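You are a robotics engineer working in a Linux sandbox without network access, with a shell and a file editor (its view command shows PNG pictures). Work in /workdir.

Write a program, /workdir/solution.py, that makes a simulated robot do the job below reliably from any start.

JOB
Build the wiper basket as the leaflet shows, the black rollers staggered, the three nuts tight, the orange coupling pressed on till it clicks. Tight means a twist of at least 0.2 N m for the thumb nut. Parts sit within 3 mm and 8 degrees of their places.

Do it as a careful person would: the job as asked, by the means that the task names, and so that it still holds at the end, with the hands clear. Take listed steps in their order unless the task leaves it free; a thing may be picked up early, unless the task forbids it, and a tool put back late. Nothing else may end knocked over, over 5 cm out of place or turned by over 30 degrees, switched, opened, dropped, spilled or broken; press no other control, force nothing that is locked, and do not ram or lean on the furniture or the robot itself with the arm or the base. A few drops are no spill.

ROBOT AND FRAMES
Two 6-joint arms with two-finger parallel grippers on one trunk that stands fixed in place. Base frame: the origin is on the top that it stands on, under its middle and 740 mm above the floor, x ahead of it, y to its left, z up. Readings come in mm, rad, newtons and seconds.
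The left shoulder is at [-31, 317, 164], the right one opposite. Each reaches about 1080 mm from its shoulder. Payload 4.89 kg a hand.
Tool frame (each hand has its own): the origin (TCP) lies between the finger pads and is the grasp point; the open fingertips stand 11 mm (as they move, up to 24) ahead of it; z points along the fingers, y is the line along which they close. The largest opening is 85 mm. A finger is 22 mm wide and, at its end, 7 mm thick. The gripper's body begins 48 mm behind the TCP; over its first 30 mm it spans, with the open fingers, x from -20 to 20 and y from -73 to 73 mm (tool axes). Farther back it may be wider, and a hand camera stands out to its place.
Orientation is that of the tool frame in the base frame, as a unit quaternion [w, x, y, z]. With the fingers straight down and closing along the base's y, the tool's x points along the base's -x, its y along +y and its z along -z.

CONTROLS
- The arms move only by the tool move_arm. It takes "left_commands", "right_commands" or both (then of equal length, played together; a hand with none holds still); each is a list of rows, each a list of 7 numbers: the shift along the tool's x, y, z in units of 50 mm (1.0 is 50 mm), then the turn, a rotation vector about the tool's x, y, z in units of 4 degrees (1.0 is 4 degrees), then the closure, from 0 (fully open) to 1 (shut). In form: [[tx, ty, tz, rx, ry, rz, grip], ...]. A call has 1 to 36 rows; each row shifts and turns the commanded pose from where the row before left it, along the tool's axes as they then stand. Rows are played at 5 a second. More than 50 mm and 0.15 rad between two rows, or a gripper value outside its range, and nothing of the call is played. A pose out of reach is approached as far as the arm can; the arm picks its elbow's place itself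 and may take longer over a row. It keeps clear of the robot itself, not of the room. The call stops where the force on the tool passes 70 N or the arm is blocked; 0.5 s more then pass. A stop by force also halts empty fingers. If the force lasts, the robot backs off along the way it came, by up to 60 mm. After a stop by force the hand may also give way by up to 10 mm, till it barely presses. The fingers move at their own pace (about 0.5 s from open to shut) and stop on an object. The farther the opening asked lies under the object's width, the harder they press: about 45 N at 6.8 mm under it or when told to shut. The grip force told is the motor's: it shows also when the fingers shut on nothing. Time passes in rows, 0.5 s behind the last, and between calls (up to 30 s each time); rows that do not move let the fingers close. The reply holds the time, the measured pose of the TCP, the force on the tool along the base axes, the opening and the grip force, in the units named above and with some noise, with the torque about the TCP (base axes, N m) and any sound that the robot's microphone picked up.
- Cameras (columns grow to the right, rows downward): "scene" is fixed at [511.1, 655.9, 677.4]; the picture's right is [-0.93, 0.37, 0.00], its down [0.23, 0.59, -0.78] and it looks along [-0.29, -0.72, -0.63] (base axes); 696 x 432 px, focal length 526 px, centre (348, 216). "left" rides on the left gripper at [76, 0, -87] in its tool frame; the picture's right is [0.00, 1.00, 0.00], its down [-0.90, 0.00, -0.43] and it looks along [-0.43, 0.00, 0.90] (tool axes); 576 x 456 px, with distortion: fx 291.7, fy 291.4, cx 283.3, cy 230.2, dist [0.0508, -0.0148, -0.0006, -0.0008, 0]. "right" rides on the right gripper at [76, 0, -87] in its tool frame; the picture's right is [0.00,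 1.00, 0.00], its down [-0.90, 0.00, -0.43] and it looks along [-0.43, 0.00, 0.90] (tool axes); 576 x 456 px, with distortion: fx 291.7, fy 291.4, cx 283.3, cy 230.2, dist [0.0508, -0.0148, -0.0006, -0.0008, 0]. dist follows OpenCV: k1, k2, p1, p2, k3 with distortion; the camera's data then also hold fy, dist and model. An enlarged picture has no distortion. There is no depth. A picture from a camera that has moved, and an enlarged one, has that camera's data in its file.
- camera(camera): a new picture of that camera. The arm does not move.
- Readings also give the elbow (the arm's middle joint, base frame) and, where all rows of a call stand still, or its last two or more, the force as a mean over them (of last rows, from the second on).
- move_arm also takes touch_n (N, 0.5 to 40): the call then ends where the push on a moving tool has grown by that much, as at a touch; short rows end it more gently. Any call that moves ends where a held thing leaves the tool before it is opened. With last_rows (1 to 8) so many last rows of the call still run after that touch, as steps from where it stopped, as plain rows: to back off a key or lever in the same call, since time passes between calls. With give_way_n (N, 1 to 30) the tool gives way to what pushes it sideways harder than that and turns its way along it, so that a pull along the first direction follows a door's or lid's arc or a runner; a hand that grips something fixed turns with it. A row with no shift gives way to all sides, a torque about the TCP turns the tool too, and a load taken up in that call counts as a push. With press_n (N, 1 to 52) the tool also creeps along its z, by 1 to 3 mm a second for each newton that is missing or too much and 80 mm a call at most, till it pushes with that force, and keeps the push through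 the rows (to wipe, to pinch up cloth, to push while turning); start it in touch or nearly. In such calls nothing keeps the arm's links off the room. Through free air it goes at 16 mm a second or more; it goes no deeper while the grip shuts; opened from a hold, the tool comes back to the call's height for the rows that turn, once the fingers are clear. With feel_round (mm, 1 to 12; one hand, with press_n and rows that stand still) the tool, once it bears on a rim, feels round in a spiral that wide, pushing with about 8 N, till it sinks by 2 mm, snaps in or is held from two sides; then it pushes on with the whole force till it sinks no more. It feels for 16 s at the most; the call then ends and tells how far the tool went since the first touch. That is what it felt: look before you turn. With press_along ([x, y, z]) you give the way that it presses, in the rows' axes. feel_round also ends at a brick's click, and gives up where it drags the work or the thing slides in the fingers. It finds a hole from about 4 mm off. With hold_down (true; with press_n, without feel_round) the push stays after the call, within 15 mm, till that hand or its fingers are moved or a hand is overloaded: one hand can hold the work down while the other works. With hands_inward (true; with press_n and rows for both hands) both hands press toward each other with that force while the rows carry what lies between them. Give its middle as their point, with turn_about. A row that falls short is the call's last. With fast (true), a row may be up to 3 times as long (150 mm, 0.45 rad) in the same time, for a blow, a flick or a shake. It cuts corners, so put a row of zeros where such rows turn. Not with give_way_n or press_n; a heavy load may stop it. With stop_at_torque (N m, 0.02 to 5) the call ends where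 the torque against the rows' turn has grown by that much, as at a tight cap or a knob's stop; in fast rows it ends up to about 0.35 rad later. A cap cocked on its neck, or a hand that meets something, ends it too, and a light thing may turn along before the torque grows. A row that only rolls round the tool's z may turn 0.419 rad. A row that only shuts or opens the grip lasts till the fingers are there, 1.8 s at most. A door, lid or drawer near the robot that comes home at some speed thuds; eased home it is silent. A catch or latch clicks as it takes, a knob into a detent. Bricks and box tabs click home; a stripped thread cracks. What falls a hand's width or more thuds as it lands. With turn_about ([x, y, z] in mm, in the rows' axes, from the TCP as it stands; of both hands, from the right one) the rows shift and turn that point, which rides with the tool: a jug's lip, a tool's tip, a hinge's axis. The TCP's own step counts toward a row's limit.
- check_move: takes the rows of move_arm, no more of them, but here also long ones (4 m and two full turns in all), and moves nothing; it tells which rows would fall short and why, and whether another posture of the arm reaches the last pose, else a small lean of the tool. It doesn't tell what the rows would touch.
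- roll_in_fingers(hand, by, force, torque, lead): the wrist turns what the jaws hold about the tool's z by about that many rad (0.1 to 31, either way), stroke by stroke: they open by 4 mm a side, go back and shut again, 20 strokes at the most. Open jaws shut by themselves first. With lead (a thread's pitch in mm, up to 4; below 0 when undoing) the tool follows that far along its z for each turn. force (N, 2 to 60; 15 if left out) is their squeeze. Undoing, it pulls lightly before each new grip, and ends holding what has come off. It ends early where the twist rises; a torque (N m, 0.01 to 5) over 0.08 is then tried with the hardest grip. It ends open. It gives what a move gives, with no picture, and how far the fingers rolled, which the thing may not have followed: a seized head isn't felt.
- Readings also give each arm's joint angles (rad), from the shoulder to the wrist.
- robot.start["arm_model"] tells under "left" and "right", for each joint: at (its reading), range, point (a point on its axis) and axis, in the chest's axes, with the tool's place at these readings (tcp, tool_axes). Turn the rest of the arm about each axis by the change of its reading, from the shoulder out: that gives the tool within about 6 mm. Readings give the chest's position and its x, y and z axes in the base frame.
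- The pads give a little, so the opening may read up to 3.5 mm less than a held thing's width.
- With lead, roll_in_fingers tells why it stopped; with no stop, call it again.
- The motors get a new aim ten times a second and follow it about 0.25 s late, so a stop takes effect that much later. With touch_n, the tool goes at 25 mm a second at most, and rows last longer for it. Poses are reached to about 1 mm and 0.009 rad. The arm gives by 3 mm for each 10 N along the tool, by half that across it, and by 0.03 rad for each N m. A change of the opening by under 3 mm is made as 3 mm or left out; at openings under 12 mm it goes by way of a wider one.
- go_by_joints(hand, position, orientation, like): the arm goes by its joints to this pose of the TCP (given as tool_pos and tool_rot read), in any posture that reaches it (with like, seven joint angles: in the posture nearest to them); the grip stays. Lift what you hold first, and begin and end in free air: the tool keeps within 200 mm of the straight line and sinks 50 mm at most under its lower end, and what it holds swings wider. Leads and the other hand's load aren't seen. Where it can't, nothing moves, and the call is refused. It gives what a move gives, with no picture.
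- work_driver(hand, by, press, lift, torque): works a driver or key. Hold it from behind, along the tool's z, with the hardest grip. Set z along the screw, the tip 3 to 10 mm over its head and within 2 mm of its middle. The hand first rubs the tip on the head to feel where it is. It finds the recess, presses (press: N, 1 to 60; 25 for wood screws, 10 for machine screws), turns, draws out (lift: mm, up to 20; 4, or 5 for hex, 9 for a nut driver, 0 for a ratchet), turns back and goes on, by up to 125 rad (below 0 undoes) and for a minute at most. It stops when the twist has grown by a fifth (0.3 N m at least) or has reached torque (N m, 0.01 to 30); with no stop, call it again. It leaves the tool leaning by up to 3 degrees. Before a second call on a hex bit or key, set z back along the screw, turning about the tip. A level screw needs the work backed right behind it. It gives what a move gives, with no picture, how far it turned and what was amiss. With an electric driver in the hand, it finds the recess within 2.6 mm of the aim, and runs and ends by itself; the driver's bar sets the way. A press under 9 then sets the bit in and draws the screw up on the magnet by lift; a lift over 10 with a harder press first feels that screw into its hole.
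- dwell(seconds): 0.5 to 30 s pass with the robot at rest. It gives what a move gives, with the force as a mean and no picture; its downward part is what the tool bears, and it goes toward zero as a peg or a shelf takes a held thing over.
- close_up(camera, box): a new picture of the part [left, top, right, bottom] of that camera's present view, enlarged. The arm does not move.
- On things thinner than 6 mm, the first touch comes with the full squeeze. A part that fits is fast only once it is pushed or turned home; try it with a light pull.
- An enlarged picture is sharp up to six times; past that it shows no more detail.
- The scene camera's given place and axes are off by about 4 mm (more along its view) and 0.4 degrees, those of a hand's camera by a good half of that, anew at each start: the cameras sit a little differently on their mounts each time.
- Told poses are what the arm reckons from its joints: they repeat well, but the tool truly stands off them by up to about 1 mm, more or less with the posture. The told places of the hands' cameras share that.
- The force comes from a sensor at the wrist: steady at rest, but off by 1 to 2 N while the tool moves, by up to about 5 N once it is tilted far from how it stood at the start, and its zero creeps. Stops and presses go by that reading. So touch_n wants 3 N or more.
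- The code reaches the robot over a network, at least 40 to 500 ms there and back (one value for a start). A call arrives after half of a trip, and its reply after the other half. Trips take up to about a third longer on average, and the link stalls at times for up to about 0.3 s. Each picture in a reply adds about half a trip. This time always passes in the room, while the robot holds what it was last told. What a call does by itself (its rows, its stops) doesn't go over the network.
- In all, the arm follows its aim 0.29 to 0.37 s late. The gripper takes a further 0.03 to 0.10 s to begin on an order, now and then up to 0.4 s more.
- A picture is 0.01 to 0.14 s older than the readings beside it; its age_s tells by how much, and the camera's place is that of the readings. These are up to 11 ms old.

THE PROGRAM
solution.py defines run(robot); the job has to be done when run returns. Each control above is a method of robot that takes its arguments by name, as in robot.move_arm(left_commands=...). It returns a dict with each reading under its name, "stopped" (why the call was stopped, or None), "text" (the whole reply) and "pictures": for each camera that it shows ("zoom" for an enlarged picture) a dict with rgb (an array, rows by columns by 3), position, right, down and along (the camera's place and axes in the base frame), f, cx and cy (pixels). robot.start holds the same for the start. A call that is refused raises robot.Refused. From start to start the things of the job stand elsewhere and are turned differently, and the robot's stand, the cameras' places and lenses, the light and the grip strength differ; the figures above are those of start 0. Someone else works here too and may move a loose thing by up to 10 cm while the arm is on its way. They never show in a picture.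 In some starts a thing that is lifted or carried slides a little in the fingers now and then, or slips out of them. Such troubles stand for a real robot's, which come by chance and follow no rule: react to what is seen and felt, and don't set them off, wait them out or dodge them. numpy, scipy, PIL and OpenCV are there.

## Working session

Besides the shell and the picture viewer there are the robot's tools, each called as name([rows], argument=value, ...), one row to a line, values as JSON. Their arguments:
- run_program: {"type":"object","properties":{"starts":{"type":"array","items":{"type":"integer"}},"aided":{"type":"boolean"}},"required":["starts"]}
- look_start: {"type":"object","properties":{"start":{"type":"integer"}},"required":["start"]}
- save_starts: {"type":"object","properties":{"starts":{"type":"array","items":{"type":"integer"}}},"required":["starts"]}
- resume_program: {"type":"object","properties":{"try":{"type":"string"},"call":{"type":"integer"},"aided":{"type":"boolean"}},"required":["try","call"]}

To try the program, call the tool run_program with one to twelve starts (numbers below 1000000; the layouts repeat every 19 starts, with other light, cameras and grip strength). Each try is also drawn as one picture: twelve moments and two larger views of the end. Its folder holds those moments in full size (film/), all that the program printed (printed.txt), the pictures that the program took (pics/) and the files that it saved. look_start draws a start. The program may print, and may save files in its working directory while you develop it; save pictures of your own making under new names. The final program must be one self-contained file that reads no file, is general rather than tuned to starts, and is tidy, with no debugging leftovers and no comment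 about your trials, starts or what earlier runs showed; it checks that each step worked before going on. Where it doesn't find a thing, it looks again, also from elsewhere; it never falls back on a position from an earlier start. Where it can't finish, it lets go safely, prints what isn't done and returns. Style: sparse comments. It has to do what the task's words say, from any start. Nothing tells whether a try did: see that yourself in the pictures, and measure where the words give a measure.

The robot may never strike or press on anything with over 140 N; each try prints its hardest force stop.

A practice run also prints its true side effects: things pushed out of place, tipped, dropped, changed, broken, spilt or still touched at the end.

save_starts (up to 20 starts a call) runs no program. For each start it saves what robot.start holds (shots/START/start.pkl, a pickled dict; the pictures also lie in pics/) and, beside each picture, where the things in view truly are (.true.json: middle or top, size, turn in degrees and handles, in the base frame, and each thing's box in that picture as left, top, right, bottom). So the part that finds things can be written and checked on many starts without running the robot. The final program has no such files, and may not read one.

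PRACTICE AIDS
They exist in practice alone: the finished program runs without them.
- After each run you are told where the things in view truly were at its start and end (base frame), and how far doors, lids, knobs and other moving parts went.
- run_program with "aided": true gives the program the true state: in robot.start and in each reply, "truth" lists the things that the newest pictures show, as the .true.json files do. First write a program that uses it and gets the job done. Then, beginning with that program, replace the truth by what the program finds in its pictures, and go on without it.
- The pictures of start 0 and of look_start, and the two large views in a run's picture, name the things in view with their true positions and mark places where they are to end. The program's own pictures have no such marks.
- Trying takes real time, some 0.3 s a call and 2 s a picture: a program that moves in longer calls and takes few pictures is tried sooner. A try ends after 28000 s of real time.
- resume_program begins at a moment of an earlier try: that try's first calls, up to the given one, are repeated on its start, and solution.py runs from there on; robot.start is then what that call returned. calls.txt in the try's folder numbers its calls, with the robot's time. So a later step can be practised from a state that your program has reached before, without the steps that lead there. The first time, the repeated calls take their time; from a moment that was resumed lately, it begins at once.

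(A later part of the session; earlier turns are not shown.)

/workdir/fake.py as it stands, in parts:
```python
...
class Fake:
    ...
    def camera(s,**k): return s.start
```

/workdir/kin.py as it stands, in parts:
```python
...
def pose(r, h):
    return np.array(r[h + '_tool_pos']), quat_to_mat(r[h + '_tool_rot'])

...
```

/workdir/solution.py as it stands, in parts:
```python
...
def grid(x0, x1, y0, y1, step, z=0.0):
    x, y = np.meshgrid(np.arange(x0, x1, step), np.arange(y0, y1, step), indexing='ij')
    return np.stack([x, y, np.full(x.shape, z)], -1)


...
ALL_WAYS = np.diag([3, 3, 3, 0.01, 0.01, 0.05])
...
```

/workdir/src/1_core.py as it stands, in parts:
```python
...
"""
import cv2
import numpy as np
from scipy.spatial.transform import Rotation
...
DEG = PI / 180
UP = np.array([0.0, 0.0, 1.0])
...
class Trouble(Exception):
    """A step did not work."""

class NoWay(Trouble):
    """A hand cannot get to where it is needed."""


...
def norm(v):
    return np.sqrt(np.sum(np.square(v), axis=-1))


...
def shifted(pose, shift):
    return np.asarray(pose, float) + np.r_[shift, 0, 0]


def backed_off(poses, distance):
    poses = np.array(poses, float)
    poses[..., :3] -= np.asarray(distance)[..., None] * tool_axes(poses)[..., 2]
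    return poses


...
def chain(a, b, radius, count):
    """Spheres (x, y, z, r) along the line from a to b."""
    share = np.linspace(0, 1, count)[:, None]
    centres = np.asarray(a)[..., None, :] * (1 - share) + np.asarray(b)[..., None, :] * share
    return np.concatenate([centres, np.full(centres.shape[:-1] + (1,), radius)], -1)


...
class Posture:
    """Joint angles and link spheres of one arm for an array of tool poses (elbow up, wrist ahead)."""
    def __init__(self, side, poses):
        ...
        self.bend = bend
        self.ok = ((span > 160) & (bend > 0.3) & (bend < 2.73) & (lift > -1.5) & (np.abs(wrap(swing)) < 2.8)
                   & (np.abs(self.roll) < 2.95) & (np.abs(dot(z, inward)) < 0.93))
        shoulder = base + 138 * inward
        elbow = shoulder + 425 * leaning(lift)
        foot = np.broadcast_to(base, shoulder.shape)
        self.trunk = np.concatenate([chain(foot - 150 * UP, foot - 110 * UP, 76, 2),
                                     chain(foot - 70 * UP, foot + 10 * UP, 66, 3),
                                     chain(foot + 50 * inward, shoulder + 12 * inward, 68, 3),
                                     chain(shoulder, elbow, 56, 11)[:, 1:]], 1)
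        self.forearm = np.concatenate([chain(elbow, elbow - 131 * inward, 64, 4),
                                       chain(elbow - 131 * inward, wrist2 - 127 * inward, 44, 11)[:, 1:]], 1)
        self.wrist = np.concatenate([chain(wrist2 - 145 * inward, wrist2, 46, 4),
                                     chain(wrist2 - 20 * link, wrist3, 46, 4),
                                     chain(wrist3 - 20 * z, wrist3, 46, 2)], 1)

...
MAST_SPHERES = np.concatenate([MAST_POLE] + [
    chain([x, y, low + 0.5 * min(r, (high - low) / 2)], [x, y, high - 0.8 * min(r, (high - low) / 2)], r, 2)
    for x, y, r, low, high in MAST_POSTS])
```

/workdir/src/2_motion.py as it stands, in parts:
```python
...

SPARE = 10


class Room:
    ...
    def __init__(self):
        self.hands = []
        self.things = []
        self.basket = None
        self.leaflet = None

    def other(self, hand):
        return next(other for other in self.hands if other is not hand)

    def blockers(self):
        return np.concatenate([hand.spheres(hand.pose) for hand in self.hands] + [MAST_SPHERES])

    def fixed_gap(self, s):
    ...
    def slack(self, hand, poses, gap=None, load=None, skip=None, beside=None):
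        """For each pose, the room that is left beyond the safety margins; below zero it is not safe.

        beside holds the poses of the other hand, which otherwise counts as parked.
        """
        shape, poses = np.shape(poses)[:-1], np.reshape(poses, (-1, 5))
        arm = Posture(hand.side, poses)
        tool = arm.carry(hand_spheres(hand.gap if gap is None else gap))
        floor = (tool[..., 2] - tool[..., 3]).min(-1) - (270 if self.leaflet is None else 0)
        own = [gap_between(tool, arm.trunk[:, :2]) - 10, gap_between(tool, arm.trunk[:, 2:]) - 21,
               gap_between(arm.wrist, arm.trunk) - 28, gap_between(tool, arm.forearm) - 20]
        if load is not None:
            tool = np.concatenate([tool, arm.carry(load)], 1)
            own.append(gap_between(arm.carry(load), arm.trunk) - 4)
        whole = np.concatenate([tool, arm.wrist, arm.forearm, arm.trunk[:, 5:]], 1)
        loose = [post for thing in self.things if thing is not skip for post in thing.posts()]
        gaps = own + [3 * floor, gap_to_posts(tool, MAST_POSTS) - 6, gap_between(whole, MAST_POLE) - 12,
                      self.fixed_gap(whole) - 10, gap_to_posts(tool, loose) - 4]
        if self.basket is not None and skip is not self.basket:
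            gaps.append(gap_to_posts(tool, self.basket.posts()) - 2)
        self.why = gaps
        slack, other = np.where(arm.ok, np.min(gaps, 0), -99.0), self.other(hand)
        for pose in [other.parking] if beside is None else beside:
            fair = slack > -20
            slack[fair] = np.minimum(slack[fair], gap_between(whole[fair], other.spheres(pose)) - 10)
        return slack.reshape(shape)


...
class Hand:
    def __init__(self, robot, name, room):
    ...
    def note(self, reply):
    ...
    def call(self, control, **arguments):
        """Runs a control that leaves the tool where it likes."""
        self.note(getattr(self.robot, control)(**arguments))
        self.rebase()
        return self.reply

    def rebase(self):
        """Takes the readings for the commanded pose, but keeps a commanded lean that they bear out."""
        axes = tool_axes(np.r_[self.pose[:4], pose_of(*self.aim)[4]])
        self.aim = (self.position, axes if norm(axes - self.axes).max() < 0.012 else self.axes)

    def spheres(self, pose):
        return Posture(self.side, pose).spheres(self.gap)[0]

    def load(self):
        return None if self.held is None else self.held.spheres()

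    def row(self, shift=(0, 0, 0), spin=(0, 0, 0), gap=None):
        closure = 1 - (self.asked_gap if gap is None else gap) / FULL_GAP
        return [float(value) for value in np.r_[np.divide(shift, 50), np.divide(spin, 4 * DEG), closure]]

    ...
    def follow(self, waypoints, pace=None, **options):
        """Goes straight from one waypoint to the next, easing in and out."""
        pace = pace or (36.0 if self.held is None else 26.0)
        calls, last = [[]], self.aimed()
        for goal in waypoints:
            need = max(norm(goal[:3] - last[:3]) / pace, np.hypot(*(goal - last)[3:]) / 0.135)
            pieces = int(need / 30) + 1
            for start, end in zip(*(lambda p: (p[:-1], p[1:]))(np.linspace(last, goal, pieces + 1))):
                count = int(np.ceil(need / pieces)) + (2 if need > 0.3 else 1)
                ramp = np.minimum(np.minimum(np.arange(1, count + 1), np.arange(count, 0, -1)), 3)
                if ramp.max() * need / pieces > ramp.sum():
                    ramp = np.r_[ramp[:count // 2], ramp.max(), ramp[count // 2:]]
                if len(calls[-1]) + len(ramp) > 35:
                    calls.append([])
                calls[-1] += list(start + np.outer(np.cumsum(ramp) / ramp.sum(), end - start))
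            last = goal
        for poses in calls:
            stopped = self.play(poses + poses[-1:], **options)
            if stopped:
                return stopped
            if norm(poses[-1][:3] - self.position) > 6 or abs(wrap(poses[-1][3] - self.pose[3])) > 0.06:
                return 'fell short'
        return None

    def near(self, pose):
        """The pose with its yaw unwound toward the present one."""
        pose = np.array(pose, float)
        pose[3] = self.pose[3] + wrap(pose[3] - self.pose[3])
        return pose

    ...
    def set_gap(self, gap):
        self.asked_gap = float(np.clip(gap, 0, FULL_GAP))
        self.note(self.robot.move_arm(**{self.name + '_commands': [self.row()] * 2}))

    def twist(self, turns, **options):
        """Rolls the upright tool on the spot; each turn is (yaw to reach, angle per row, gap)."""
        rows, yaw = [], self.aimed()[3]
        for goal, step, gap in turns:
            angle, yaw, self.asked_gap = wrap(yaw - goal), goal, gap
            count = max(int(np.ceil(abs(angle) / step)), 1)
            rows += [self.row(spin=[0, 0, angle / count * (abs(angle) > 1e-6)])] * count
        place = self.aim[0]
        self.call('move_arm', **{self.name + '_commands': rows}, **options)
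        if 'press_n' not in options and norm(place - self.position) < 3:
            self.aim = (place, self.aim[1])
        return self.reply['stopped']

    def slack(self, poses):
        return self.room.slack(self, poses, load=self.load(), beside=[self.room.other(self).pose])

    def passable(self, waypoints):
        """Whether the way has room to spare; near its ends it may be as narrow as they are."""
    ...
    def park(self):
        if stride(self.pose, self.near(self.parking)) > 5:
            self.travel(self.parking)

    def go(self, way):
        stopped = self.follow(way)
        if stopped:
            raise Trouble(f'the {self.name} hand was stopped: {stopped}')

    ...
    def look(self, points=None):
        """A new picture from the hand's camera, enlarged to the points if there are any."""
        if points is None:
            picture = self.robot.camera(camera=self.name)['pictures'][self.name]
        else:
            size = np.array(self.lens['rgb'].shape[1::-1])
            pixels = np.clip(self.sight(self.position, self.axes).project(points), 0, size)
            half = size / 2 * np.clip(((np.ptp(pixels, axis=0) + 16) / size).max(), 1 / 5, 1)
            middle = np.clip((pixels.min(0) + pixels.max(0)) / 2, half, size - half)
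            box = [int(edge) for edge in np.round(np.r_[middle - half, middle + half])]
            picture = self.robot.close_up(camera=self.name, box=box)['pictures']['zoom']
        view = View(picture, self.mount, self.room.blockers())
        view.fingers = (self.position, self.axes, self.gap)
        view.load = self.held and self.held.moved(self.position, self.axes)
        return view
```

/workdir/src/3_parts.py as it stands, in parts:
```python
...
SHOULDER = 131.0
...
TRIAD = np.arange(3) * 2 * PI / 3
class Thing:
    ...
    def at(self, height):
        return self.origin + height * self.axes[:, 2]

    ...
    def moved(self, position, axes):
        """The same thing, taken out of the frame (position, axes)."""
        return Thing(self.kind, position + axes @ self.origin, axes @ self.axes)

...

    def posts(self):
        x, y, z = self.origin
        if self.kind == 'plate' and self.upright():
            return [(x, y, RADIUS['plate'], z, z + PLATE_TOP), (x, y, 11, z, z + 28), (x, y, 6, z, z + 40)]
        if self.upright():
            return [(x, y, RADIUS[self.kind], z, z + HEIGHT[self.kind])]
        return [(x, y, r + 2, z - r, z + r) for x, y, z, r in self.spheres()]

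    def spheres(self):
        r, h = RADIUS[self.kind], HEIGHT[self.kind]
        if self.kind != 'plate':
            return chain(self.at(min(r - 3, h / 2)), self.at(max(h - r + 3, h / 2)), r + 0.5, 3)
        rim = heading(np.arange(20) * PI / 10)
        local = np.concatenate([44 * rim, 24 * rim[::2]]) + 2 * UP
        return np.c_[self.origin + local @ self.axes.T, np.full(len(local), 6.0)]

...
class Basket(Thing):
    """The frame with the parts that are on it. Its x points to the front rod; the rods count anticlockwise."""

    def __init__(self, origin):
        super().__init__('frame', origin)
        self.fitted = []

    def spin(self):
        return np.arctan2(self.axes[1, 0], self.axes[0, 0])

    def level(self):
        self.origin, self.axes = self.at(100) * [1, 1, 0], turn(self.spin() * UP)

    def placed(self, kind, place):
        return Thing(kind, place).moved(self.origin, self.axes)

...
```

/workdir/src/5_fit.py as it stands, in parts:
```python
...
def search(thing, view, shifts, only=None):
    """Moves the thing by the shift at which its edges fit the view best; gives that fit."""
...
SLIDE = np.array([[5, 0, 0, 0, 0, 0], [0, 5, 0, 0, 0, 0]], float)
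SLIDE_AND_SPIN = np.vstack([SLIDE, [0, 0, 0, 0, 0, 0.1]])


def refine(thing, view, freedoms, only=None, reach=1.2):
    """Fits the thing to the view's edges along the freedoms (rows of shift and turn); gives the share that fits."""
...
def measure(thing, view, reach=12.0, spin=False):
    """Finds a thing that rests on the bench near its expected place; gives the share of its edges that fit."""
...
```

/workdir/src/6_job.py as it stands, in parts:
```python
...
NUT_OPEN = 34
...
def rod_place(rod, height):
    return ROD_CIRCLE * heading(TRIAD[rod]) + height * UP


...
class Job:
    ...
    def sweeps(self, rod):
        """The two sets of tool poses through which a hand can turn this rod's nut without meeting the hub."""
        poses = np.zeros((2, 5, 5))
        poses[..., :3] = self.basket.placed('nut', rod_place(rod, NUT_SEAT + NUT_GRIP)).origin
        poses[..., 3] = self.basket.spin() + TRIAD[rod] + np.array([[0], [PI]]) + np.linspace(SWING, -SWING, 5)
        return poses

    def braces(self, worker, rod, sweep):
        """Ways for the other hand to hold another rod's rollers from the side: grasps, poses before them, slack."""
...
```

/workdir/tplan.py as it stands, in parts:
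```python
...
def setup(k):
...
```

```bash
cd /workdir && cat dev.py off.py tplan.py t3.py t6.py t9.py build.sh; cat sheet.py
```

```text
import pickle, os, glob, traceback
from PIL import Image
exec(open('/workdir/ov.py').read())
CLOCK=[0.0]; COUNT=[0]; CALLS=[0]; MOVES=[0]
def fmt(a):
    if isinstance(a,np.ndarray): return '['+' '.join(f'{x:.1f}' for x in a.ravel())+']'
    if isinstance(a,(float,np.floating)): return f'{a:.2f}'
    return str(a)
def note(*a,pic=None):
    tag=''
    if pic:
        COUNT[0]+=1; tag=f' #{COUNT[0]}'
        Image.fromarray(overlay(pic[1],pic[0])).save(f'ov_{COUNT[0]:03d}.jpg',quality=90)
        v=dict(pic[0].__dict__); v['cache']={}; v['rgb']=np.uint8(v['rgb']); v['load']=v['load'] and (v['load'].kind,v['load'].origin,v['load'].axes)
        pickle.dump((v,pic[1].kind,pic[1].origin,pic[1].axes,getattr(pic[1],'fitted',None)),open(f'ov_{COUNT[0]:03d}.pkl','wb'))
    open('log.txt','a').write(f'{CLOCK[0]:.0f} '+' '.join(map(fmt,a))+tag+'\n')
class Proxy:
    def __init__(s,r): s.r=r; s.start=r.start; s.Refused=r.Refused
    def __getattr__(s,n):
        def f(**k):
            x=getattr(s.r,n)(**k); CLOCK[0]=x.get('clock',CLOCK[0]); CALLS[0]+=1
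            if 'clock' in x: MOVES[0]=CALLS[0]
            new={k:v for k,v in x.items() if k not in s.start and k not in('stopped','text','pictures','truth') and 'mean force' not in k and 'joints allow' not in k}
            odd=[l for l in x['text'].split('\n') if not l.startswith(('left','right','clock','chest','stopped in'))] if n=='move_arm' else []
            if x.get('stopped') or new and n=='move_arm' or odd: note('   !',n,str(x.get('stopped'))[:85],new or '',odd or '')
            return x
        return f
def save(job,k):
    class P(pickle.Pickler):
        def persistent_id(s,o):
            if isinstance(o,Proxy): return 'robot'
            if isinstance(o,type) and globals().get(o.__name__) is o and o.__name__ in('Job','Hand','Room','Thing','Basket','View'): return o.__name__
    P(open(f'ck_{k:02d}.pkl','wb')).dump(job); note(f'=== step {k} last move call {MOVES[0]}')
def restore(path,robot):
    class U(pickle.Unpickler):
        def persistent_load(s,p): return robot if p=='robot' else globals()[p]
    return U(open(path,'rb')).load()
def run(robot):
    robot=Proxy(robot); first=0
    if robot.start.get('clock',1)>0:
        path=open('/workdir/resume.txt').read().strip(); job=restore('/workdir/'+path,robot); first=int(path[-6:-4])
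        for h in job.hands: h.parking=np.array([300,440*h.side,330,PI,0])
    else: job=Job(robot)
    try:
        for k,(name,*a) in list(enumerate(STEPS))[first:]:
            save(job,k)
            getattr(job,name)(*a)
    except Exception:
        note('FAILED',traceback.format_exc()[-700:]); print(traceback.format_exc()[-200:])
import sys,time,os
src=open('/workdir/solution.py').read(); exec(src)
def note(*a,pic=None): print(*map(fmt,a))
def ck(path): return restore(path,None)
WHY='t-foot t-trunk w-trunk t-fore floor mastposts pole fixed loose basket other'.split()
# offline: planning only, vision stubbed by the truth
import sys,json,glob,time,io,traceback
from multiprocessing import Pool
exec(open('/workdir/solution.py').read().split('\nimport pickle, os')[0]); 
from fake import Fake
KIND={'wiper frame':'frame','short roller':'short roller','long roller':'long roller','top plate':'plate','thumb nut':'nut','drive coupling':'coupling'}
def truth(k):
    T={}
    for f in glob.glob(f'shots/{k}/pics/*.true.json')+glob.glob(f'runs/007_start{k}/pics/*.true.json'):
        for t in json.load(open(f))['things']: T[t['name'],tuple(t['centre'])]=t
    return list(T.values())
def setup(k):
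    job=Job(Fake(k)); T=truth(k)
    for t in T:
        c=np.array(t['centre']); 
        if t['name']=='leaflet':
            b=(t['yaw']+90)*DEG; job.room.leaflet=np.r_[(c-96*heading(b))[:2],b,625 if c[0]>0 else -290]
        elif t['name']=='wiper frame': job.basket=job.room.basket=Basket(c*[1,1,0]); job.basket.axes=turn((t['yaw']-90)*DEG*UP)
        elif t['name'] in KIND: job.room.things.append(Thing(KIND[t['name']],c*[1,1,0],turn((t['yaw']-90)*DEG*UP)))
    if job.room.leaflet is None: job.room.leaflet=np.r_[-100,0,PI,-290] 
    return job
exec(open('tplan.py').read())
import types
LOG=[]
def note(*a,pic=None):
    if a[0] in('hover','aside','brace','slacks'): LOG.append(a)
measure=refine=search=lambda *a,**k:0.8
Hand.look=lambda s,p=None:types.SimpleNamespace(load=None)
_sg=Hand.set_gap
def sg(s,g):
    _sg(s,g)
    if g==0: s.gap=26; Fake.stick[s.name]=26
Fake.stick={}
_note=Hand.note
def nt(s,r):
    _note(s,r)
    if s.gap<1: s.gap=26
Hand.note=nt
def one(k):
    LOG.clear(); job=setup(k); t=time.time(); err=''
    for h in sorted(job.hands,key=lambda h:-abs(h.pose[1])): h.park()
    for name,*a in STEPS[1:]:
        kind={'fit_roller':a and a[0],'fit_plate':'plate','fit_nut':'nut','fit_coupling':'coupling'}.get(name)
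        if kind and not any(t.kind==kind for t in job.room.things): job.room.things.append(Thing(kind,[300,job.side_of(kind)*200 or 200,0]))
        try: getattr(job,name)(*a)
        except Exception as e: err=f'{name} {a} {e!r} '+traceback.format_exc()[-300:]*(not isinstance(e,Trouble)); break
    br=' '.join(f'{a[1][0]}{a[3][1]:.0f}/{a[4]:.0f}' for a in LOG if a[0]=='brace')
    return f"{k:2d} asides {sum(a[0]=='aside' for a in LOG)} rods {[a[1] for a in LOG if a[0]=='slacks']} {br} sim {job.robot.t:.0f} cpu {time.time()-t:.0f} {err}"
for o in Pool(2).imap(one,[int(a) for a in sys.argv[1:]] or range(19)): print(o,flush=True)
exec(open('off.py').read()); from fake import Fake
import json
np.set_printoptions(precision=1,suppress=True,linewidth=220)
def views_of(run):
    V=[]; job=ck(run+'/ck_00.pkl'); 
    fs=[f for f in sorted(glob.glob(run+'/pics/*.png')) if not os.path.basename(f).startswith('000') and 'zoom' not in f][:5]
    P=[[175,110*s,340,-s*PI/2,5*DEG] if i==0 else [150,-20*s,340,s*PI/2,-25*DEG] for s in (1,-1) for i in (0,1)]
    for i,f in enumerate(fs):
        d=json.load(open(f[:-4]+'.json')); d['rgb']=np.array(Image.open(f).convert('RGB'))
        for h in job.hands: h.pose=h.parking; h.gap=85
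        if i: job.hands[(i-1)//2].pose=np.array(P[i-1])
        V.append(View(d,blockers=job.room.blockers()))
    return job,V,fs
if __name__=='__main__':
  for k in (0,4,8):
    job,V,fs=views_of(f'runs/027_start{k}'); l=find_leaflet(V); T=find_things(V,KIT,[])
    print(k,l,[(t.kind[:5],*t.origin[:2].round().astype(int).tolist(),round(float(t.score),2)) for t in T])
exec(open('t6.py').read().split("if __name__")[0])
exec(open('tplan.py').read().split("from fake import Fake")[1].split("def setup")[0])
import re
for run in sorted(glob.glob('runs/027_start*')+glob.glob('runs/013_start*')):
    k=int(run.split('start')[1]); job,V,fs=views_of(run); l=find_leaflet(V); T=find_things(V,KIT,[])
    tr=[(KIND[t['name']],np.array(t['centre'][:2])) for t in truth(k) if t['name'] in KIND]
    err=[min([norm(t.origin[:2]-c) for t in T if t.kind==kind]+[99]) for kind,c in tr]
    print(run[5:],len(T),f'worst {max(err):.1f} minscore {min(t.score for t in T):.2f}',l)
P,A={}, {}
order=[('short roller' if rod==layer else 'long roller',rod) for layer in range(3) for rod in range(3)]
for f in sorted(glob.glob('runs/027_start*/ov_*.pkl')+glob.glob('runs/013_start*/ov_*.pkl')+glob.glob('runs/025*/ov_*.pkl')):
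    v,kind,o,ax,fitted=pickle.load(open(f,'rb'))
    if kind!='frame' or v['load']: continue
    view=View.__new__(View); view.__dict__=v; view.rgb=np.float32(view.rgb); b=Basket(o); b.axes=ax; b.fitted=list(fitted)
    if fitted: P.setdefault(fitted[-1][0],[]).append(share_shown(b,view,*fitted[-1]))
    n=len(fitted)
    if n<9:
        kd,rod=order[n]; p=rod_place(rod,14); p[2]+=sum(HEIGHT[k] for k,q in fitted if norm((q-p)[:2])<1)
    elif n==9: kd,p='plate',SHOULDER*UP
    else: kd,p='nut',rod_place(2,136)
    b.fitted.append((kd,p)); A.setdefault(kd,[]).append(share_shown(b,view,kd,p))
np.set_printoptions(precision=2)
for k in P: print(k,'present',np.sort(P[k])[:6],len(P[k]),'absent',np.sort(A.get(k,[]))[-6:])
#!/bin/bash
cd /workdir; cat src/[0-9]*.py "$@" > solution.py; python3 -m py_compile solution.py
import sys,glob,numpy as np,cv2
from PIL import Image
def sheet(files,out,cols=3,w=464):
    I=[]
    for f in files:
        im=np.array(Image.open(f).convert('RGB')); h=int(w*456/576)
        s=min(w/im.shape[1],h/im.shape[0]); im=cv2.resize(im,None,fx=s,fy=s,interpolation=cv2.INTER_AREA)
        c=np.zeros((h,w,3),np.uint8); c[:im.shape[0],:im.shape[1]]=im[:h,:w]
        cv2.putText(c,f.split('/')[-1][:-4],(3,15),0,.5,(255,255,0),1); I.append(c)
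    while len(I)%cols: I.append(0*I[0])
    Image.fromarray(np.vstack([np.hstack(I[i:i+cols]) for i in range(0,len(I),cols)])).save(out)
if __name__=='__main__':
    sheet(sys.argv[4:],sys.argv[1],int(sys.argv[2]),int(sys.argv[3]))
```

```bash
cd /workdir && sed -i 's/for h in job.hands: h.pose=h.parking; h.gap=85/for h in job.hands: h.pose=np.array([300,440*h.side,330,PI,0]); h.gap=85/' t6.py && ./build.sh dev.py && time python3 t9.py; ls runs | tail -30; cat ov.py fake.py
```

```text
013_start1 15 worst 4.1 minscore 0.62 [374. -96.  -0. 625.]
013_start11 15 worst 3.2 minscore 0.48 [-114.    16.     3.1 -335. ]
013_start2 15 worst 2.8 minscore 0.53 [354.  24.   0. 625.]
013_start3 15 worst 3.8 minscore 0.65 [-106.    28.     3.1 -330. ]
027_start0 15 worst 3.0 minscore 0.49 [ -98.  -104.     3.3 -330. ]
027_start3 15 worst 4.0 minscore 0.65 [-106.    28.     3.1 -330. ]
027_start4 15 worst 4.1 minscore 0.58 [ -70.    36.     3.1 -280. ]
027_start5 15 worst 5.1 minscore 0.51 [386.   24.    0.2 625. ]
027_start6 15 worst 3.3 minscore 0.64 [342. -72.   0. 625.]
027_start7 15 worst 3.0 minscore 0.63 [402.  -44.    0.1 625. ]
027_start8 15 worst 2.6 minscore 0.44 [ 366.  -124.     0.2  625. ]
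027_start9 15 worst 3.5 minscore 0.57 [386.   40.    0.1 625. ]
short roller present [0.79 0.85 0.87 0.87 0.88 0.89] 16 absent [0.23 0.26 0.29 0.29 0.32 0.38]
long roller present [0.72 0.73 0.74 0.75 0.77 0.77] 28 absent [0.34 0.35 0.37 0.39 0.54 0.56]
plate present [0.89 0.93 0.95] 3 absent [0.23 0.24 0.26]
nut present [0.9] 1 absent [0.07 0.08 0.24 0.24]
008_start3
009_start2
010_start2
011_start2
012_start2
013_start1
013_start11
013_start2
013_start3
014_start2
015_start2
016_start2
017_start2
018_start2
019_start2
020_start2
021_start2
022_start2
023_start2
024_start2
025_start2
026_start2
027_start0
027_start3
027_start4
027_start5
027_start6
027_start7
027_start8
027_start9
def overlay(thing,view,only=None):
    im=np.clip(view.rgb,0,255).astype(np.uint8).copy()
    pts,ways=visible_edges(thing,view,only)
    if len(pts):
        w=match(thing,view,pts,ways,1.3)[2]
        for u,k in zip(edge_pixels(thing,view,pts,ways)[0],w):
            cv2.circle(im,(int(u[0]*16),int(u[1]*16)),14,(0,255,0) if k>.5 else (255,0,0),-1,cv2.LINE_AA,4)
    return im
import pickle,numpy as np
from scipy.spatial.transform import Rotation
class Fake:
    Refused=type('Refused',(Exception,),{})
    def __init__(s,k):
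        s.start=pickle.load(open(f'shots/{k}/start.pkl','rb')); s.r=dict(s.start); s.n=0; s.t=0
        s.P={h:(np.array(s.r[h+'_tool_pos']),Rotation.from_quat(np.roll(s.r[h+'_tool_rot'],-1)).as_matrix()) for h in('left','right')}
    def move_arm(s,**k):
        s.r=dict(s.r); s.n+=1
        for h in('left','right'):
            rows=k.get(h+'_commands')
            if not rows: continue
            assert len(rows)<=36; s.t+=len(rows)*.2+.8
            p,R=s.P[h]
            for w in rows:
                w=np.array(w); assert np.linalg.norm(w[:3])<=1 and np.linalg.norm(w[3:6])*np.pi/45<=(.419 if np.abs(w[:5]).max()<1e-6 else .15) and 0<=w[6]<=1,w
                p=p+R@w[:3]*50; R=R@Rotation.from_rotvec(w[3:6]*np.pi/45).as_matrix()
            s.P[h]=p,R; s.r[h+'_tool_pos']=list(p); s.r[h+'_tool_rot']=list(np.roll(Rotation.from_matrix(R).as_quat(),1)); s.r[h+'_finger_gap']=85*(1-rows[-1][6])
        return s.r
    def camera(s,**k): return s.start
real	0m46.627s
user	0m44.949s
sys	0m4.095s
```

```bash
cd /workdir && cat > exp.py <<'E'

STEPS=STEPS[:11]+STEPS[-2:]
E
echo runs/014_start2/ck_11.pkl > resume.txt; ./build.sh dev.py exp.py; ls runs/014_start2 | head -30
```

```text
calls.txt
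ck_10.pkl
ck_11.pkl
ck_12.pkl
film
film.png
log.txt
ov_001.jpg
ov_001.pkl
ov_002.jpg
ov_002.pkl
ov_003.jpg
ov_003.pkl
ov_004.jpg
ov_004.pkl
ov_005.jpg
ov_005.pkl
ov_006.jpg
ov_006.pkl
ov_007.jpg
ov_007.pkl
ov_008.jpg
ov_008.pkl
ov_009.jpg
ov_009.pkl
ov_010.jpg
ov_010.pkl
pics
printed.txt
solution.py
```

resume_program(try="runs/014_start2", call=188)

```text
start 2: the program ran to its end; ended at 505 s after 34 calls; force stops 0; side effects: none; picture: runs/030_start2/film.png
truly, at the start (base frame, mm): wiper frame middle [208.0, 20.0, 73.0], turned -108.0 degrees; long roller middle [314.0, 300.0, 23.0], turned -93.0 degrees; long roller middle [295.0, 171.0, 23.0], turned -68.0 degrees; long roller middle [216.0, 171.0, 23.0], turned -79.0 degrees; short roller middle [39.0, 268.0, 13.0], turned -110.0 degrees; long roller middle [15.0, 161.0, 23.0], turned -102.0 degrees; long roller middle [152.0, 179.0, 23.0], turned -104.0 degrees; short roller middle [96.0, 53.0, 13.0], turned -85.0 degrees; top plate middle [212.0, -176.0, 20.0], turned -86.0 degrees; thumb nut middle [100.0, -44.0, 8.0], turned -106.0 degrees; thumb nut middle [125.0, -174.0, 8.0], turned -80.0 degrees; thumb nut middle [66.0, -288.0, 8.0], turned -125.0 degrees; drive coupling middle [237.0, -309.0, 16.0], turned -114.0 degrees; leaflet middle [452.0, 27.0, 133.0], turned -90.0 degrees
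truly, at the end (base frame, mm): wiper frame middle [208.0, 20.0, 73.0], turned -108.0 degrees; long roller middle [174.0, 31.0, 107.0], turned -93.0 degrees; long roller middle [174.0, 31.0, 62.0], turned -69.0 degrees; short roller middle [174.0, 31.0, 27.0], turned -98.0 degrees; top plate middle [207.0, 20.0, 151.0], turned -108.0 degrees; thumb nut middle [100.0, -44.0, 8.0], turned -106.0 degrees; thumb nut middle [125.0, -174.0, 8.0], turned -80.0 degrees; thumb nut middle [66.0, -288.0, 8.0], turned -125.0 degrees; drive coupling middle [207.0, 20.0, 174.0], turned -117.0 degrees; leaflet middle [452.0, 27.0, 133.0], turned -90.0 degrees
   ~~~~~~~^^^^^^^^^^^^^^^^^^^^^^^^^^
  File "solution.py", line 458, in go
    raise Trouble(f'the {self.name} hand was stopped: {stopped}')
<run_path>.Trouble: the right hand was stopped: fell short
```

```bash
cd /workdir && cat runs/030_start2/log.txt | cut -c1-260; tail -12 runs/030_start2/calls.txt | cut -c1-250
```

```text
0 === step 11 last move call 0
444 hover right coupling [236.8 -310.8] [-160.0 -12.0] 14.64
444  seen 0.80 [0.1 1.1 0.0] #1
452  gap 24.80 [0.1 -0.7 0.3] [0.4 -0.6 -0.6]
459 ready [-160.1 -11.9] 10.31
459  held 0.75 [-0.3 -0.3 0.7] [1.0 -0.0 0.2] #2
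459  basket 0.90 [0.4 0.2 0.3] 0.18 [-0.8 -0.2] #3
463  entry [0.1 -0.3 -0.8] [0.3 -1.0 -0.3]
466    ! move_arm stopped in row 13 (right hand): the force on the tool changed by as much as was asked {'stopped in row 13 (right hand)': "the force on the tool changed by as much as was asked; the commanded pose now lies on the row's line, as far along as th
466  down [0.1 0.2 7.0] [0.0 -0.3 1.4]
470 === step 12 last move call 14
470  basket 0.72 [-0.4 0.0 0.0] -0.23 [-0.5 -0.0] #4
483    ! move_arm stopped in row 11 (right hand): the force on the tool changed by as much as was asked {'stopped in row 11 (right hand)': "the force on the tool changed by as much as was asked; the commanded pose now lies on the row's line, as far along as th
483  touch [0.7 -0.1 7.7] [0.1 -1.4 0.5]
484  push [1.0 0.1 7.4] [0.5 -1.6 3.5]
486  push [1.2 0.0 6.4] [0.1 -1.4 6.0]
488  push [0.8 -0.6 4.0] [-0.1 -0.3 6.3]
490  push [1.3 -0.1 3.5] [0.3 -1.1 7.9]
491  push [1.2 -0.2 2.9] [0.7 -0.5 12.5]
493  push [1.2 0.2 2.4] [0.8 -1.7 15.3]
495    ! move_arm None {'heard': 'snap'} ['heard: snap']
495  push [1.2 0.1 -1.9] [0.9 -1.2 15.3]
497  push [1.3 0.4 -2.0] [1.9 -2.1 13.9]
498  push [1.5 0.2 -2.1] [1.0 -1.4 18.5]
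500  push [1.5 0.4 -2.1] [0.5 -4.9 24.0]
502  push [1.5 0.3 -2.2] [-0.6 -3.3 28.5]
504  push [1.5 0.4 -2.2] [-0.8 -6.8 33.8]
505 FAILED Traceback (most recent call last):
  File "solution.py", line 1507, in run
    getattr(job,name)(*a)
    ~~~~~~~~~~~~~~~~~^^^^
  File "solution.py", line 1447, in press_coupling
    hand.go([shifted(pose, 25 * UP)])
    ~~~~~~~^^^^^^^^^^^^^^^^^^^^^^^^^^
  File "solution.py", line 458, in go
    raise Trouble(f'the {self.name} hand was stopped: {stopped}')
<run_path>.Trouble: the right hand was stopped: fell short

211 486.2 s move_arm
212 487.9 s move_arm
213 489.7 s move_arm
214 491.4 s move_arm
215 493.1 s move_arm
216 494.9 s move_arm
217 496.6 s move_arm
218 498.4 s move_arm
219 500.1 s move_arm
220 501.8 s move_arm
221 503.5 s move_arm
222 505.2 s move_arm
```

```bash
cd /workdir
cat > t10.py <<'E'
exec(open('tplan.py').read())
np.set_printoptions(precision=0,suppress=True,linewidth=200)
job=setup(11); b=job.basket; print(b.origin,b.spin()/DEG)
for h in job.hands: h.park()
b.fitted=[('long roller',rod_place(r,z)) for r in range(3) for z in (14,50,86)]+[('plate',SHOULDER*UP)]
job.room.things=[]
for rod in range(3):
  for hand in job.hands:
    for i,sweep in enumerate(job.sweeps(rod)):
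        s=job.room.slack(hand,sweep,NUT_OPEN,skip=b); w=np.array(job.room.why).min(1)
        steady=np.abs(np.diff(Posture(hand.side,sweep).roll)).max()<1
        g,hv,sl=job.braces(hand,rod,sweep); k=sl.argmax()
        job.room.slack(job.room.other(hand),np.linspace(g[k],hv[k],3),42,beside=sweep)
        print(rod,hand.name,i,steady,s,w.argmin(),'brace',sl[k].round(1),g[k,:3],g[k,3:]/DEG,np.array(job.room.why).min(1))
E
python3 t10.py
```

```text
[112.  10.   0.] 1.0
0 left 0 True [53. 58. 62. 58. 54.] 5 brace -16.0 [ 87.  45. 103.] [145.  66.] [346. 321. 242.  19. 147. -16. -16.   4.  inf   3.]
0 left 1 True [53. 54. 46. 57. 54.] 6 brace -16.0 [ 87.  45. 103.] [145.  66.] [346. 321. 242.  19. 147. -16. -16.   4.  inf   3.]
0 right 0 True [53. 58. 62. 58. 54.] 5 brace -16.0 [ 87.  45. 103.] [145.  66.] [183. 107.  26.  12. 147. -16. -16.   4.  inf   3.]
0 right 1 True [53. 54. 46. 57. 54.] 6 brace -16.0 [ 87.  45. 103.] [145.  66.] [183. 107.  26.  12. 147. -16. -16.   4.  inf   3.]
1 left 0 True [27. 29. 22. 21. 31.] 6 brace 5.0 [154.   6.  63.] [-39.  66.] [247. 160. 120.  88.  27.  40.  91.  95.  inf   5.]
1 left 1 False [ 29.  29. -99.  21.  31.] 6 brace 5.0 [154.   6.  63.] [-39.  66.] [247. 160. 120.  88.  27.  40.  91.  95.  inf   5.]
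1 right 0 True [ 27.  29.  22.  21. -99.] 6 brace 5.0 [154.  15.  63.] [41. 66.] [225. 133. 103.  88.  27.  39.  93. 100.  inf   5.]
1 right 1 True [29. 29. 22. 21. 31.] 6 brace 5.0 [154.  15.  63.] [41. 66.] [225. 133. 103.  88.  27.  39.  93. 100.  inf   5.]
2 left 0 True [-99.  16.  21.  29.  16.] 6 brace 5.0 [154.   6.  63.] [-39.  66.] [247. 160. 120.  88.  27.  40.  91.  95.  inf   5.]
2 left 1 True [24. 16. 21. 29. 29.] 6 brace 5.0 [154.   6.  63.] [-39.  66.] [247. 160. 120.  88.  27.  40.  91.  95.  inf   5.]
2 right 0 True [24. 16. 21. 29. 16.] 6 brace 5.0 [154.  15.  63.] [41. 66.] [225. 133. 103.  88.  27.  39.  93. 100.  inf   5.]
2 right 1 False [ 24.  16. -99.  29.  29.] 6 brace 5.0 [154.  15.  63.] [41. 66.] [225. 133. 103.  88.  27.  39.  93. 100.  inf   5.]
```

```bash
cd /workdir && cat > t10.py <<'E'
exec(open('tplan.py').read())
np.set_printoptions(precision=0,suppress=True,linewidth=200)
job=setup(11); b=job.basket; print(b.origin,b.spin()/DEG)
for h in job.hands: h.park()
b.fitted=[('long roller',rod_place(r,z)) for r in range(3) for z in (14,50,86)]+[('plate',SHOULDER*UP)]
job.room.things=[]
rod=0
A=np.arange(-100,-39,4)
for gap in (42,36):
  for hand,i,other,sg in ((job.hands[1],0,1,1),(job.hands[0],0,2,-1)):
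    sweep=job.sweeps(rod)[i]
    for z,t in ((100,78),(100,66),(60,66),(60,54)):
        g=backed_off([[*b.placed('nut',rod_place(other,z)).origin,b.spin()+TRIAD[other]+sg*a*DEG,t*DEG] for a in A],8)
        sl=job.room.slack(job.room.other(hand),np.linspace(g,backed_off(g,55),3),gap,beside=sweep).min(0)
        print(gap,hand.name,z,t,sl,np.array(job.room.why).reshape(10,3,-1).min(1).argmin(0))
print(A)
E
python3 t10.py
```

```text
[112.  10.   0.] 1.0
42 right 100 78 [-20. -19. -19. -17. -14. -10.  -7.  -3.   1. -99. -99. -99. -99. -99. -99. -99.] [9 9 9 9 9 9 9 9 9 9 2 2 2 1 2 2]
42 right 100 66 [-28. -26. -22. -19. -17. -16. -14. -12.  -9. -99. -99. -99. -99. -99. -99. -99.] [9 9 9 9 9 9 9 9 9 2 2 2 2 2 2 7]
42 right 60 66 [-20. -17. -18. -17. -15. -11.  -8.  -4. -99. -99. -99. -99. -99. -99. -99. -99.] [9 9 9 9 9 9 9 9 2 2 2 2 2 2 2 7]
42 right 60 54 [-24. -22. -21. -19. -16. -13. -11.  -8. -99. -99. -99. -99. -99. -99. -99. -99.] [9 9 9 9 9 9 9 9 2 2 2 2 2 2 7 7]
42 left 100 78 [-20. -19. -19. -17. -14. -10.  -7.  -8. -10. -99. -99. -99. -99. -99. -99. -99.] [9 9 9 9 9 9 9 5 5 5 5 2 2 2 2 2]
42 left 100 66 [-28. -24. -22. -19. -17. -16. -14. -12. -11. -99. -99. -99. -99. -99. -99. -99.] [9 9 9 9 9 9 9 5 5 5 2 2 2 2 2 7]
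42 left 60 66 [-20. -17. -18. -17. -15. -11.  -8.  -4.  -1. -99. -99. -99. -99. -99. -99. -99.] [9 9 9 9 9 9 9 9 9 2 2 2 2 2 2 2]
42 left 60 54 [-28. -24. -21. -19. -16. -13. -11.  -8.  -5. -99. -99. -99. -99. -99. -99. -99.] [9 9 9 9 9 9 9 9 9 2 2 2 2 2 2 2]
36 right 100 78 [-20. -16. -16. -14. -11.  -8.  -5.  -1.   2. -99. -99. -99. -99. -99. -99. -99.] [9 9 9 9 9 9 9 9 9 9 2 2 2 1 2 2]
36 right 100 66 [-25. -26. -22. -19. -17. -16. -14. -12.  -9. -99. -99. -99. -99. -99. -99. -99.] [9 9 9 9 9 9 9 9 9 2 2 2 2 2 2 7]
36 right 60 66 [-21. -18. -15. -14. -12.  -9.  -6.  -3. -99. -99. -99. -99. -99. -99. -99. -99.] [9 9 9 9 9 9 9 9 2 2 2 2 2 2 2 7]
36 right 60 54 [-24. -22. -21. -19. -16. -13. -11.  -8. -99. -99. -99. -99. -99. -99. -99. -99.] [9 9 9 9 9 9 9 9 2 2 2 2 2 2 7 7]
36 left 100 78 [-20. -16. -16. -14. -11.  -8.  -8. -10. -12. -99. -99. -99. -99. -99. -99. -99.] [9 9 9 9 9 9 5 5 5 5 5 2 2 2 2 2]
36 left 100 66 [-21. -24. -22. -19. -17. -16. -14. -12. -12. -99. -99. -99. -99. -99. -99. -99.] [9 9 9 9 9 9 5 5 5 5 5 2 2 2 2 7]
36 left 60 66 [-21. -18. -15. -14. -12.  -9.  -6.  -3.   1. -99. -99. -99. -99. -99. -99. -99.] [9 9 9 9 9 9 9 9 9 2 2 2 2 2 2 2]
36 left 60 54 [-28. -24. -21. -19. -16. -13. -11.  -8.  -5. -99. -99. -99. -99. -99. -99. -99.] [9 9 9 9 9 9 9 9 9 2 2 2 2 2 2 2]
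[-100  -96  -92  -88  -84  -80  -76  -72  -68  -64  -60  -56  -52  -48  -44  -40]
```

```bash
cd /workdir && cp -r src src_old && python3 - <<'E'
import re
def sub(path, a, b, n=1):
    s=open(path).read(); assert s.count(a)>=1, (path,a); open(path,'w').write(s.replace(a,b,n))
c='src/1_core.py'
sub(c,'import cv2\n','from contextlib import contextmanager\n\nimport cv2\n')
sub(c,'''class NoWay(Trouble):
    """A hand cannot get to where it is needed."""
''','''class Stuck(Trouble):
    """A part did not go home, but all is still where it was."""
''')
sub(c,"chain(foot + 50 * inward, shoulder + 12 * inward, 68, 3)","chain(foot + 50 * inward, shoulder + 20 * inward, 63, 3)")
m='src/2_motion.py'
s=open(m).read().replace('NoWay','Trouble'); open(m,'w').write(s)
sub(m,'''        return np.concatenate([hand.spheres(hand.pose) for hand in self.hands] + [MAST_SPHERES])
''','''        """Spheres round what hides the bench from a camera."""
        loads = [hand.carried().spheres() for hand in self.hands if hand.held]
        basket = [self.basket.spheres()] if self.basket else []
        return np.concatenate([hand.spheres(hand.pose) for hand in self.hands] + loads + basket + [MAST_SPHERES])
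''')
sub(m,"        self.why = gaps\n","        self.why = gaps  #dev\n")
sub(m,'''    def load(self):
        return None if self.held is None else self.held.spheres()
''','''    def load(self):
        return None if self.held is None else self.held.spheres()

    def carried(self):
        return self.held and self.held.moved(self.position, self.axes)
''')
sub(m,'''            self.rebase()
        return self.reply['stopped']

    def aimed''','''            self.rebase()
        if self.held and self.reply['stopped']:
            self.set_gap(0)
        if self.held and self.gap < 16:
            kind, self.held = self.held.kind, None
            raise Trouble(f'the {kind} has slipped out of the fingers')
        return self.reply['stopped']

    def aimed''')
sub(m,"return 'fell short'","return SHORT")
sub(m,"SPARE = 10\n","SPARE = 10\nSHORT = 'it fell short'\n")
sub(m,'''    def twist(self''','''    def shape(self, gap):
        """Sets the opening for a way ahead, at a place that has room for it."""
        if abs(gap - self.asked_gap) > 1:
            if self.room.slack(self, self.pose, gap) < 0:
                self.park()
            self.set_gap(gap)

    @contextmanager
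    def dip(self, way_back, opening):
        """However the work within ends, the hand opens, unless it carries a part, and comes back."""
        try:
            yield
        finally:
            if self.held is None and opening != self.asked_gap:
                self.set_gap(opening)
            self.go([self.near(pose) for pose in way_back])

    def twist(self''')
sub(m,'''    def go(self, way):
        stopped = self.follow(way)
''','''    def rise(self):
        above = shifted(self.aimed(), (270 - self.pose[2]) * UP)
        if self.pose[2] < 260 and self.slack(above) > 0 and self.passable([self.aimed(), above]):
            self.go([above])

    def go(self, way):
        stopped = self.follow(way)
        if stopped == SHORT and norm(way[-1][:3] - self.position) < 20:
            # A push that was let off leaves the commanded pose behind the readings.
            stopped = self.follow(way[-1:])
''')
sub(m,"view.load = self.held and self.held.moved(self.position, self.axes)","view.load = self.carried()")
p='src/3_parts.py'
sub(p,'''    def __init__(self, origin):
        super().__init__('frame', origin)
        self.fitted = []
''','''    def __init__(self, origin, axes=None, fitted=()):
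        super().__init__('frame', origin, axes)
        self.fitted = list(fitted)

    def plus(self, *parts):
        return Basket(self.origin, self.axes, self.fitted + list(parts))
''')
sub(p,'''    def posts(self):
        posts = [(*self''','''    def spheres(self):
        return np.concatenate([chain([x, y, low + min(r, high - low) / 2], [x, y, high - min(r, high - low) / 2], r,
                                     int((high - low) / r) + 1) for x, y, r, low, high in self.posts() if r < 20])

    def posts(self):
        posts = [(*self''')
f='src/5_fit.py'
s=open(f).read()
s+='''

def measure_basket(basket, view, reach):
    """Finds the basket within reach of its last place, first as it was turned; tells whether it is there."""
    tried = []
    for spin in (False, True):
        trial = basket.plus()
        trial.level()
        if spin and reach > 20:
            shifts = grid(-reach, reach, -reach, reach, 1.5).reshape(-1, 3)
            search(trial, view, shifts[norm(shifts) < reach], lambda kind, place: kind in ('frame', 'plate'))
        measure(trial, view, 12 if spin else 6, spin)
        tried.append((refine(trial, view, ALL_WAYS), trial))
        if tried[-1][0] > 0.6:
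            break
    fit, trial = max(tried, key=lambda entry: entry[0])
    note(' basket', fit, trial.at(140) - basket.at(140), (trial.spin() - basket.spin()) / DEG, trial.axes[:2, 2] / DEG, pic=(view, trial))
    if fit > 0.5:
        basket.origin, basket.axes = trial.origin, trial.axes
    return fit > 0.5
'''
s=s.replace("SLIDE_AND_SPIN = np.vstack([SLIDE, [0, 0, 0, 0, 0, 0.1]])\n","SLIDE_AND_SPIN = np.vstack([SLIDE, [0, 0, 0, 0, 0, 0.1]])\nALL_WAYS = np.diag([3, 3, 3, 0.01, 0.01, 0.05])\n")
open(f,'w').write(s)
E
cat runs/0{13,14,27,30}*/log.txt | grep -a ' basket' | awk '{print $3}' | sort -n | head -12 | tr '\n' ' '; echo; cat runs/0{13,14,2?,30}*/log.txt | grep -a ' held' | awk '{print $3}' | sort -n | head -12 | tr '\n' ' '; echo;  cat runs/0{13,14,2?,30}*/log.txt | grep -a ' seen' | awk '{print $3}' | sort -n | head -16 | tr '\n' ' '; echo; cat runs/0{13,14,2?,30}*/log.txt | grep -a ' held' | cut -c1-70 | shuf -n 12 --random-source=solution.py; grep -a mount runs/027*/log.txt | cut -c1-110
```

```text
0.70 0.72 0.74 0.75 0.75 0.76 0.76 0.76 0.77 0.77 0.77 0.77 
0.68 0.73 0.73 0.74 0.75 0.75 0.76 0.77 0.77 0.78 0.78 0.78 
0.00 0.00 0.00 0.02 0.04 0.80 0.80 0.80 0.80 0.81 0.82 0.82 0.83 0.83 0.84 0.84 
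217  held 0.77 [-0.2 0.9 0.3] [-0.1 -0.0 0.0] #14
380  held 0.88 [0.3 -0.7 -0.4] [0.8 -0.0 0.0] #38
351  held 0.84 [-0.0 -0.3 -0.4] [0.1 0.0 -0.0] #30
166  held 0.82 [0.8 0.5 -0.5] [0.0 0.0 0.0] #6
126  held 0.86 [0.0 -0.1 -0.2] [0.1 -0.0 0.0] #2
119  held 0.82 [-0.4 0.9 0.1] [-0.1 -0.0 -0.0] #2
259  held 0.88 [0.6 0.2 -0.6] [-0.0 0.0 -0.0] #22
344  held 0.83 [0.3 0.3 -0.4] [-0.1 -0.0 -0.0] #26
459  held 0.75 [-0.3 -0.3 0.7] [1.0 -0.0 0.2] #2
195  held 0.91 [0.0 0.0 -0.2] [-0.1 0.0 0.0] #14
186  held 0.88 [-0.1 -0.2 -0.6] [-0.0 -0.0 0.0] #10
189  held 0.83 [0.1 -0.5 -0.3] [-0.2 -0.0 -0.0] #10
runs/027_start0/log.txt:89 mount left 4 [0.2 -0.7 -3.1] 6.15 [124.2 -43.3 0.0] -24.21
runs/027_start3/log.txt:87 mount left 4 [0.4 0.8 2.1] 3.72 [131.6 93.4 0.0] 29.02
runs/027_start3/log.txt:113 mount right 4 [0.0 1.7 0.8] 3.68 [132.0 95.0 0.0] 28.85
runs/027_start5/log.txt:85 mount right 4 [-0.1 2.8 -5.4] 0.97 [197.8 42.0 0.0] 59.11
runs/027_start5/log.txt:110 mount left 4 [0.5 1.9 -2.0] 3.68 [197.8 40.6 0.0] 58.98
runs/027_start6/log.txt:85 mount right 4 [0.5 -0.4 -6.7] 6.88 [218.5 -0.7 0.0] 56.83
runs/027_start6/log.txt:110 mount left 4 [1.1 1.1 -0.3] 3.29 [216.7 -1.5 0.0] 56.89
runs/027_start7/log.txt:86 mount right 4 [1.5 -0.6 0.5] 3.30 [131.8 -15.0 0.0] -24.11
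runs/027_start7/log.txt:111 mount left 4 [-0.2 2.4 -0.9] 3.91 [130.7 -16.3 0.0] -24.09
runs/027_start9/log.txt:81 mount right 4 [-0.9 -1.8 2.3] 2.28 [150.8 5.5 0.0] -54.97
runs/027_start9/log.txt:104 mount left 4 [-0.4 2.2 1.0] 4.51 [151.5 7.3 0.0] -54.71
```

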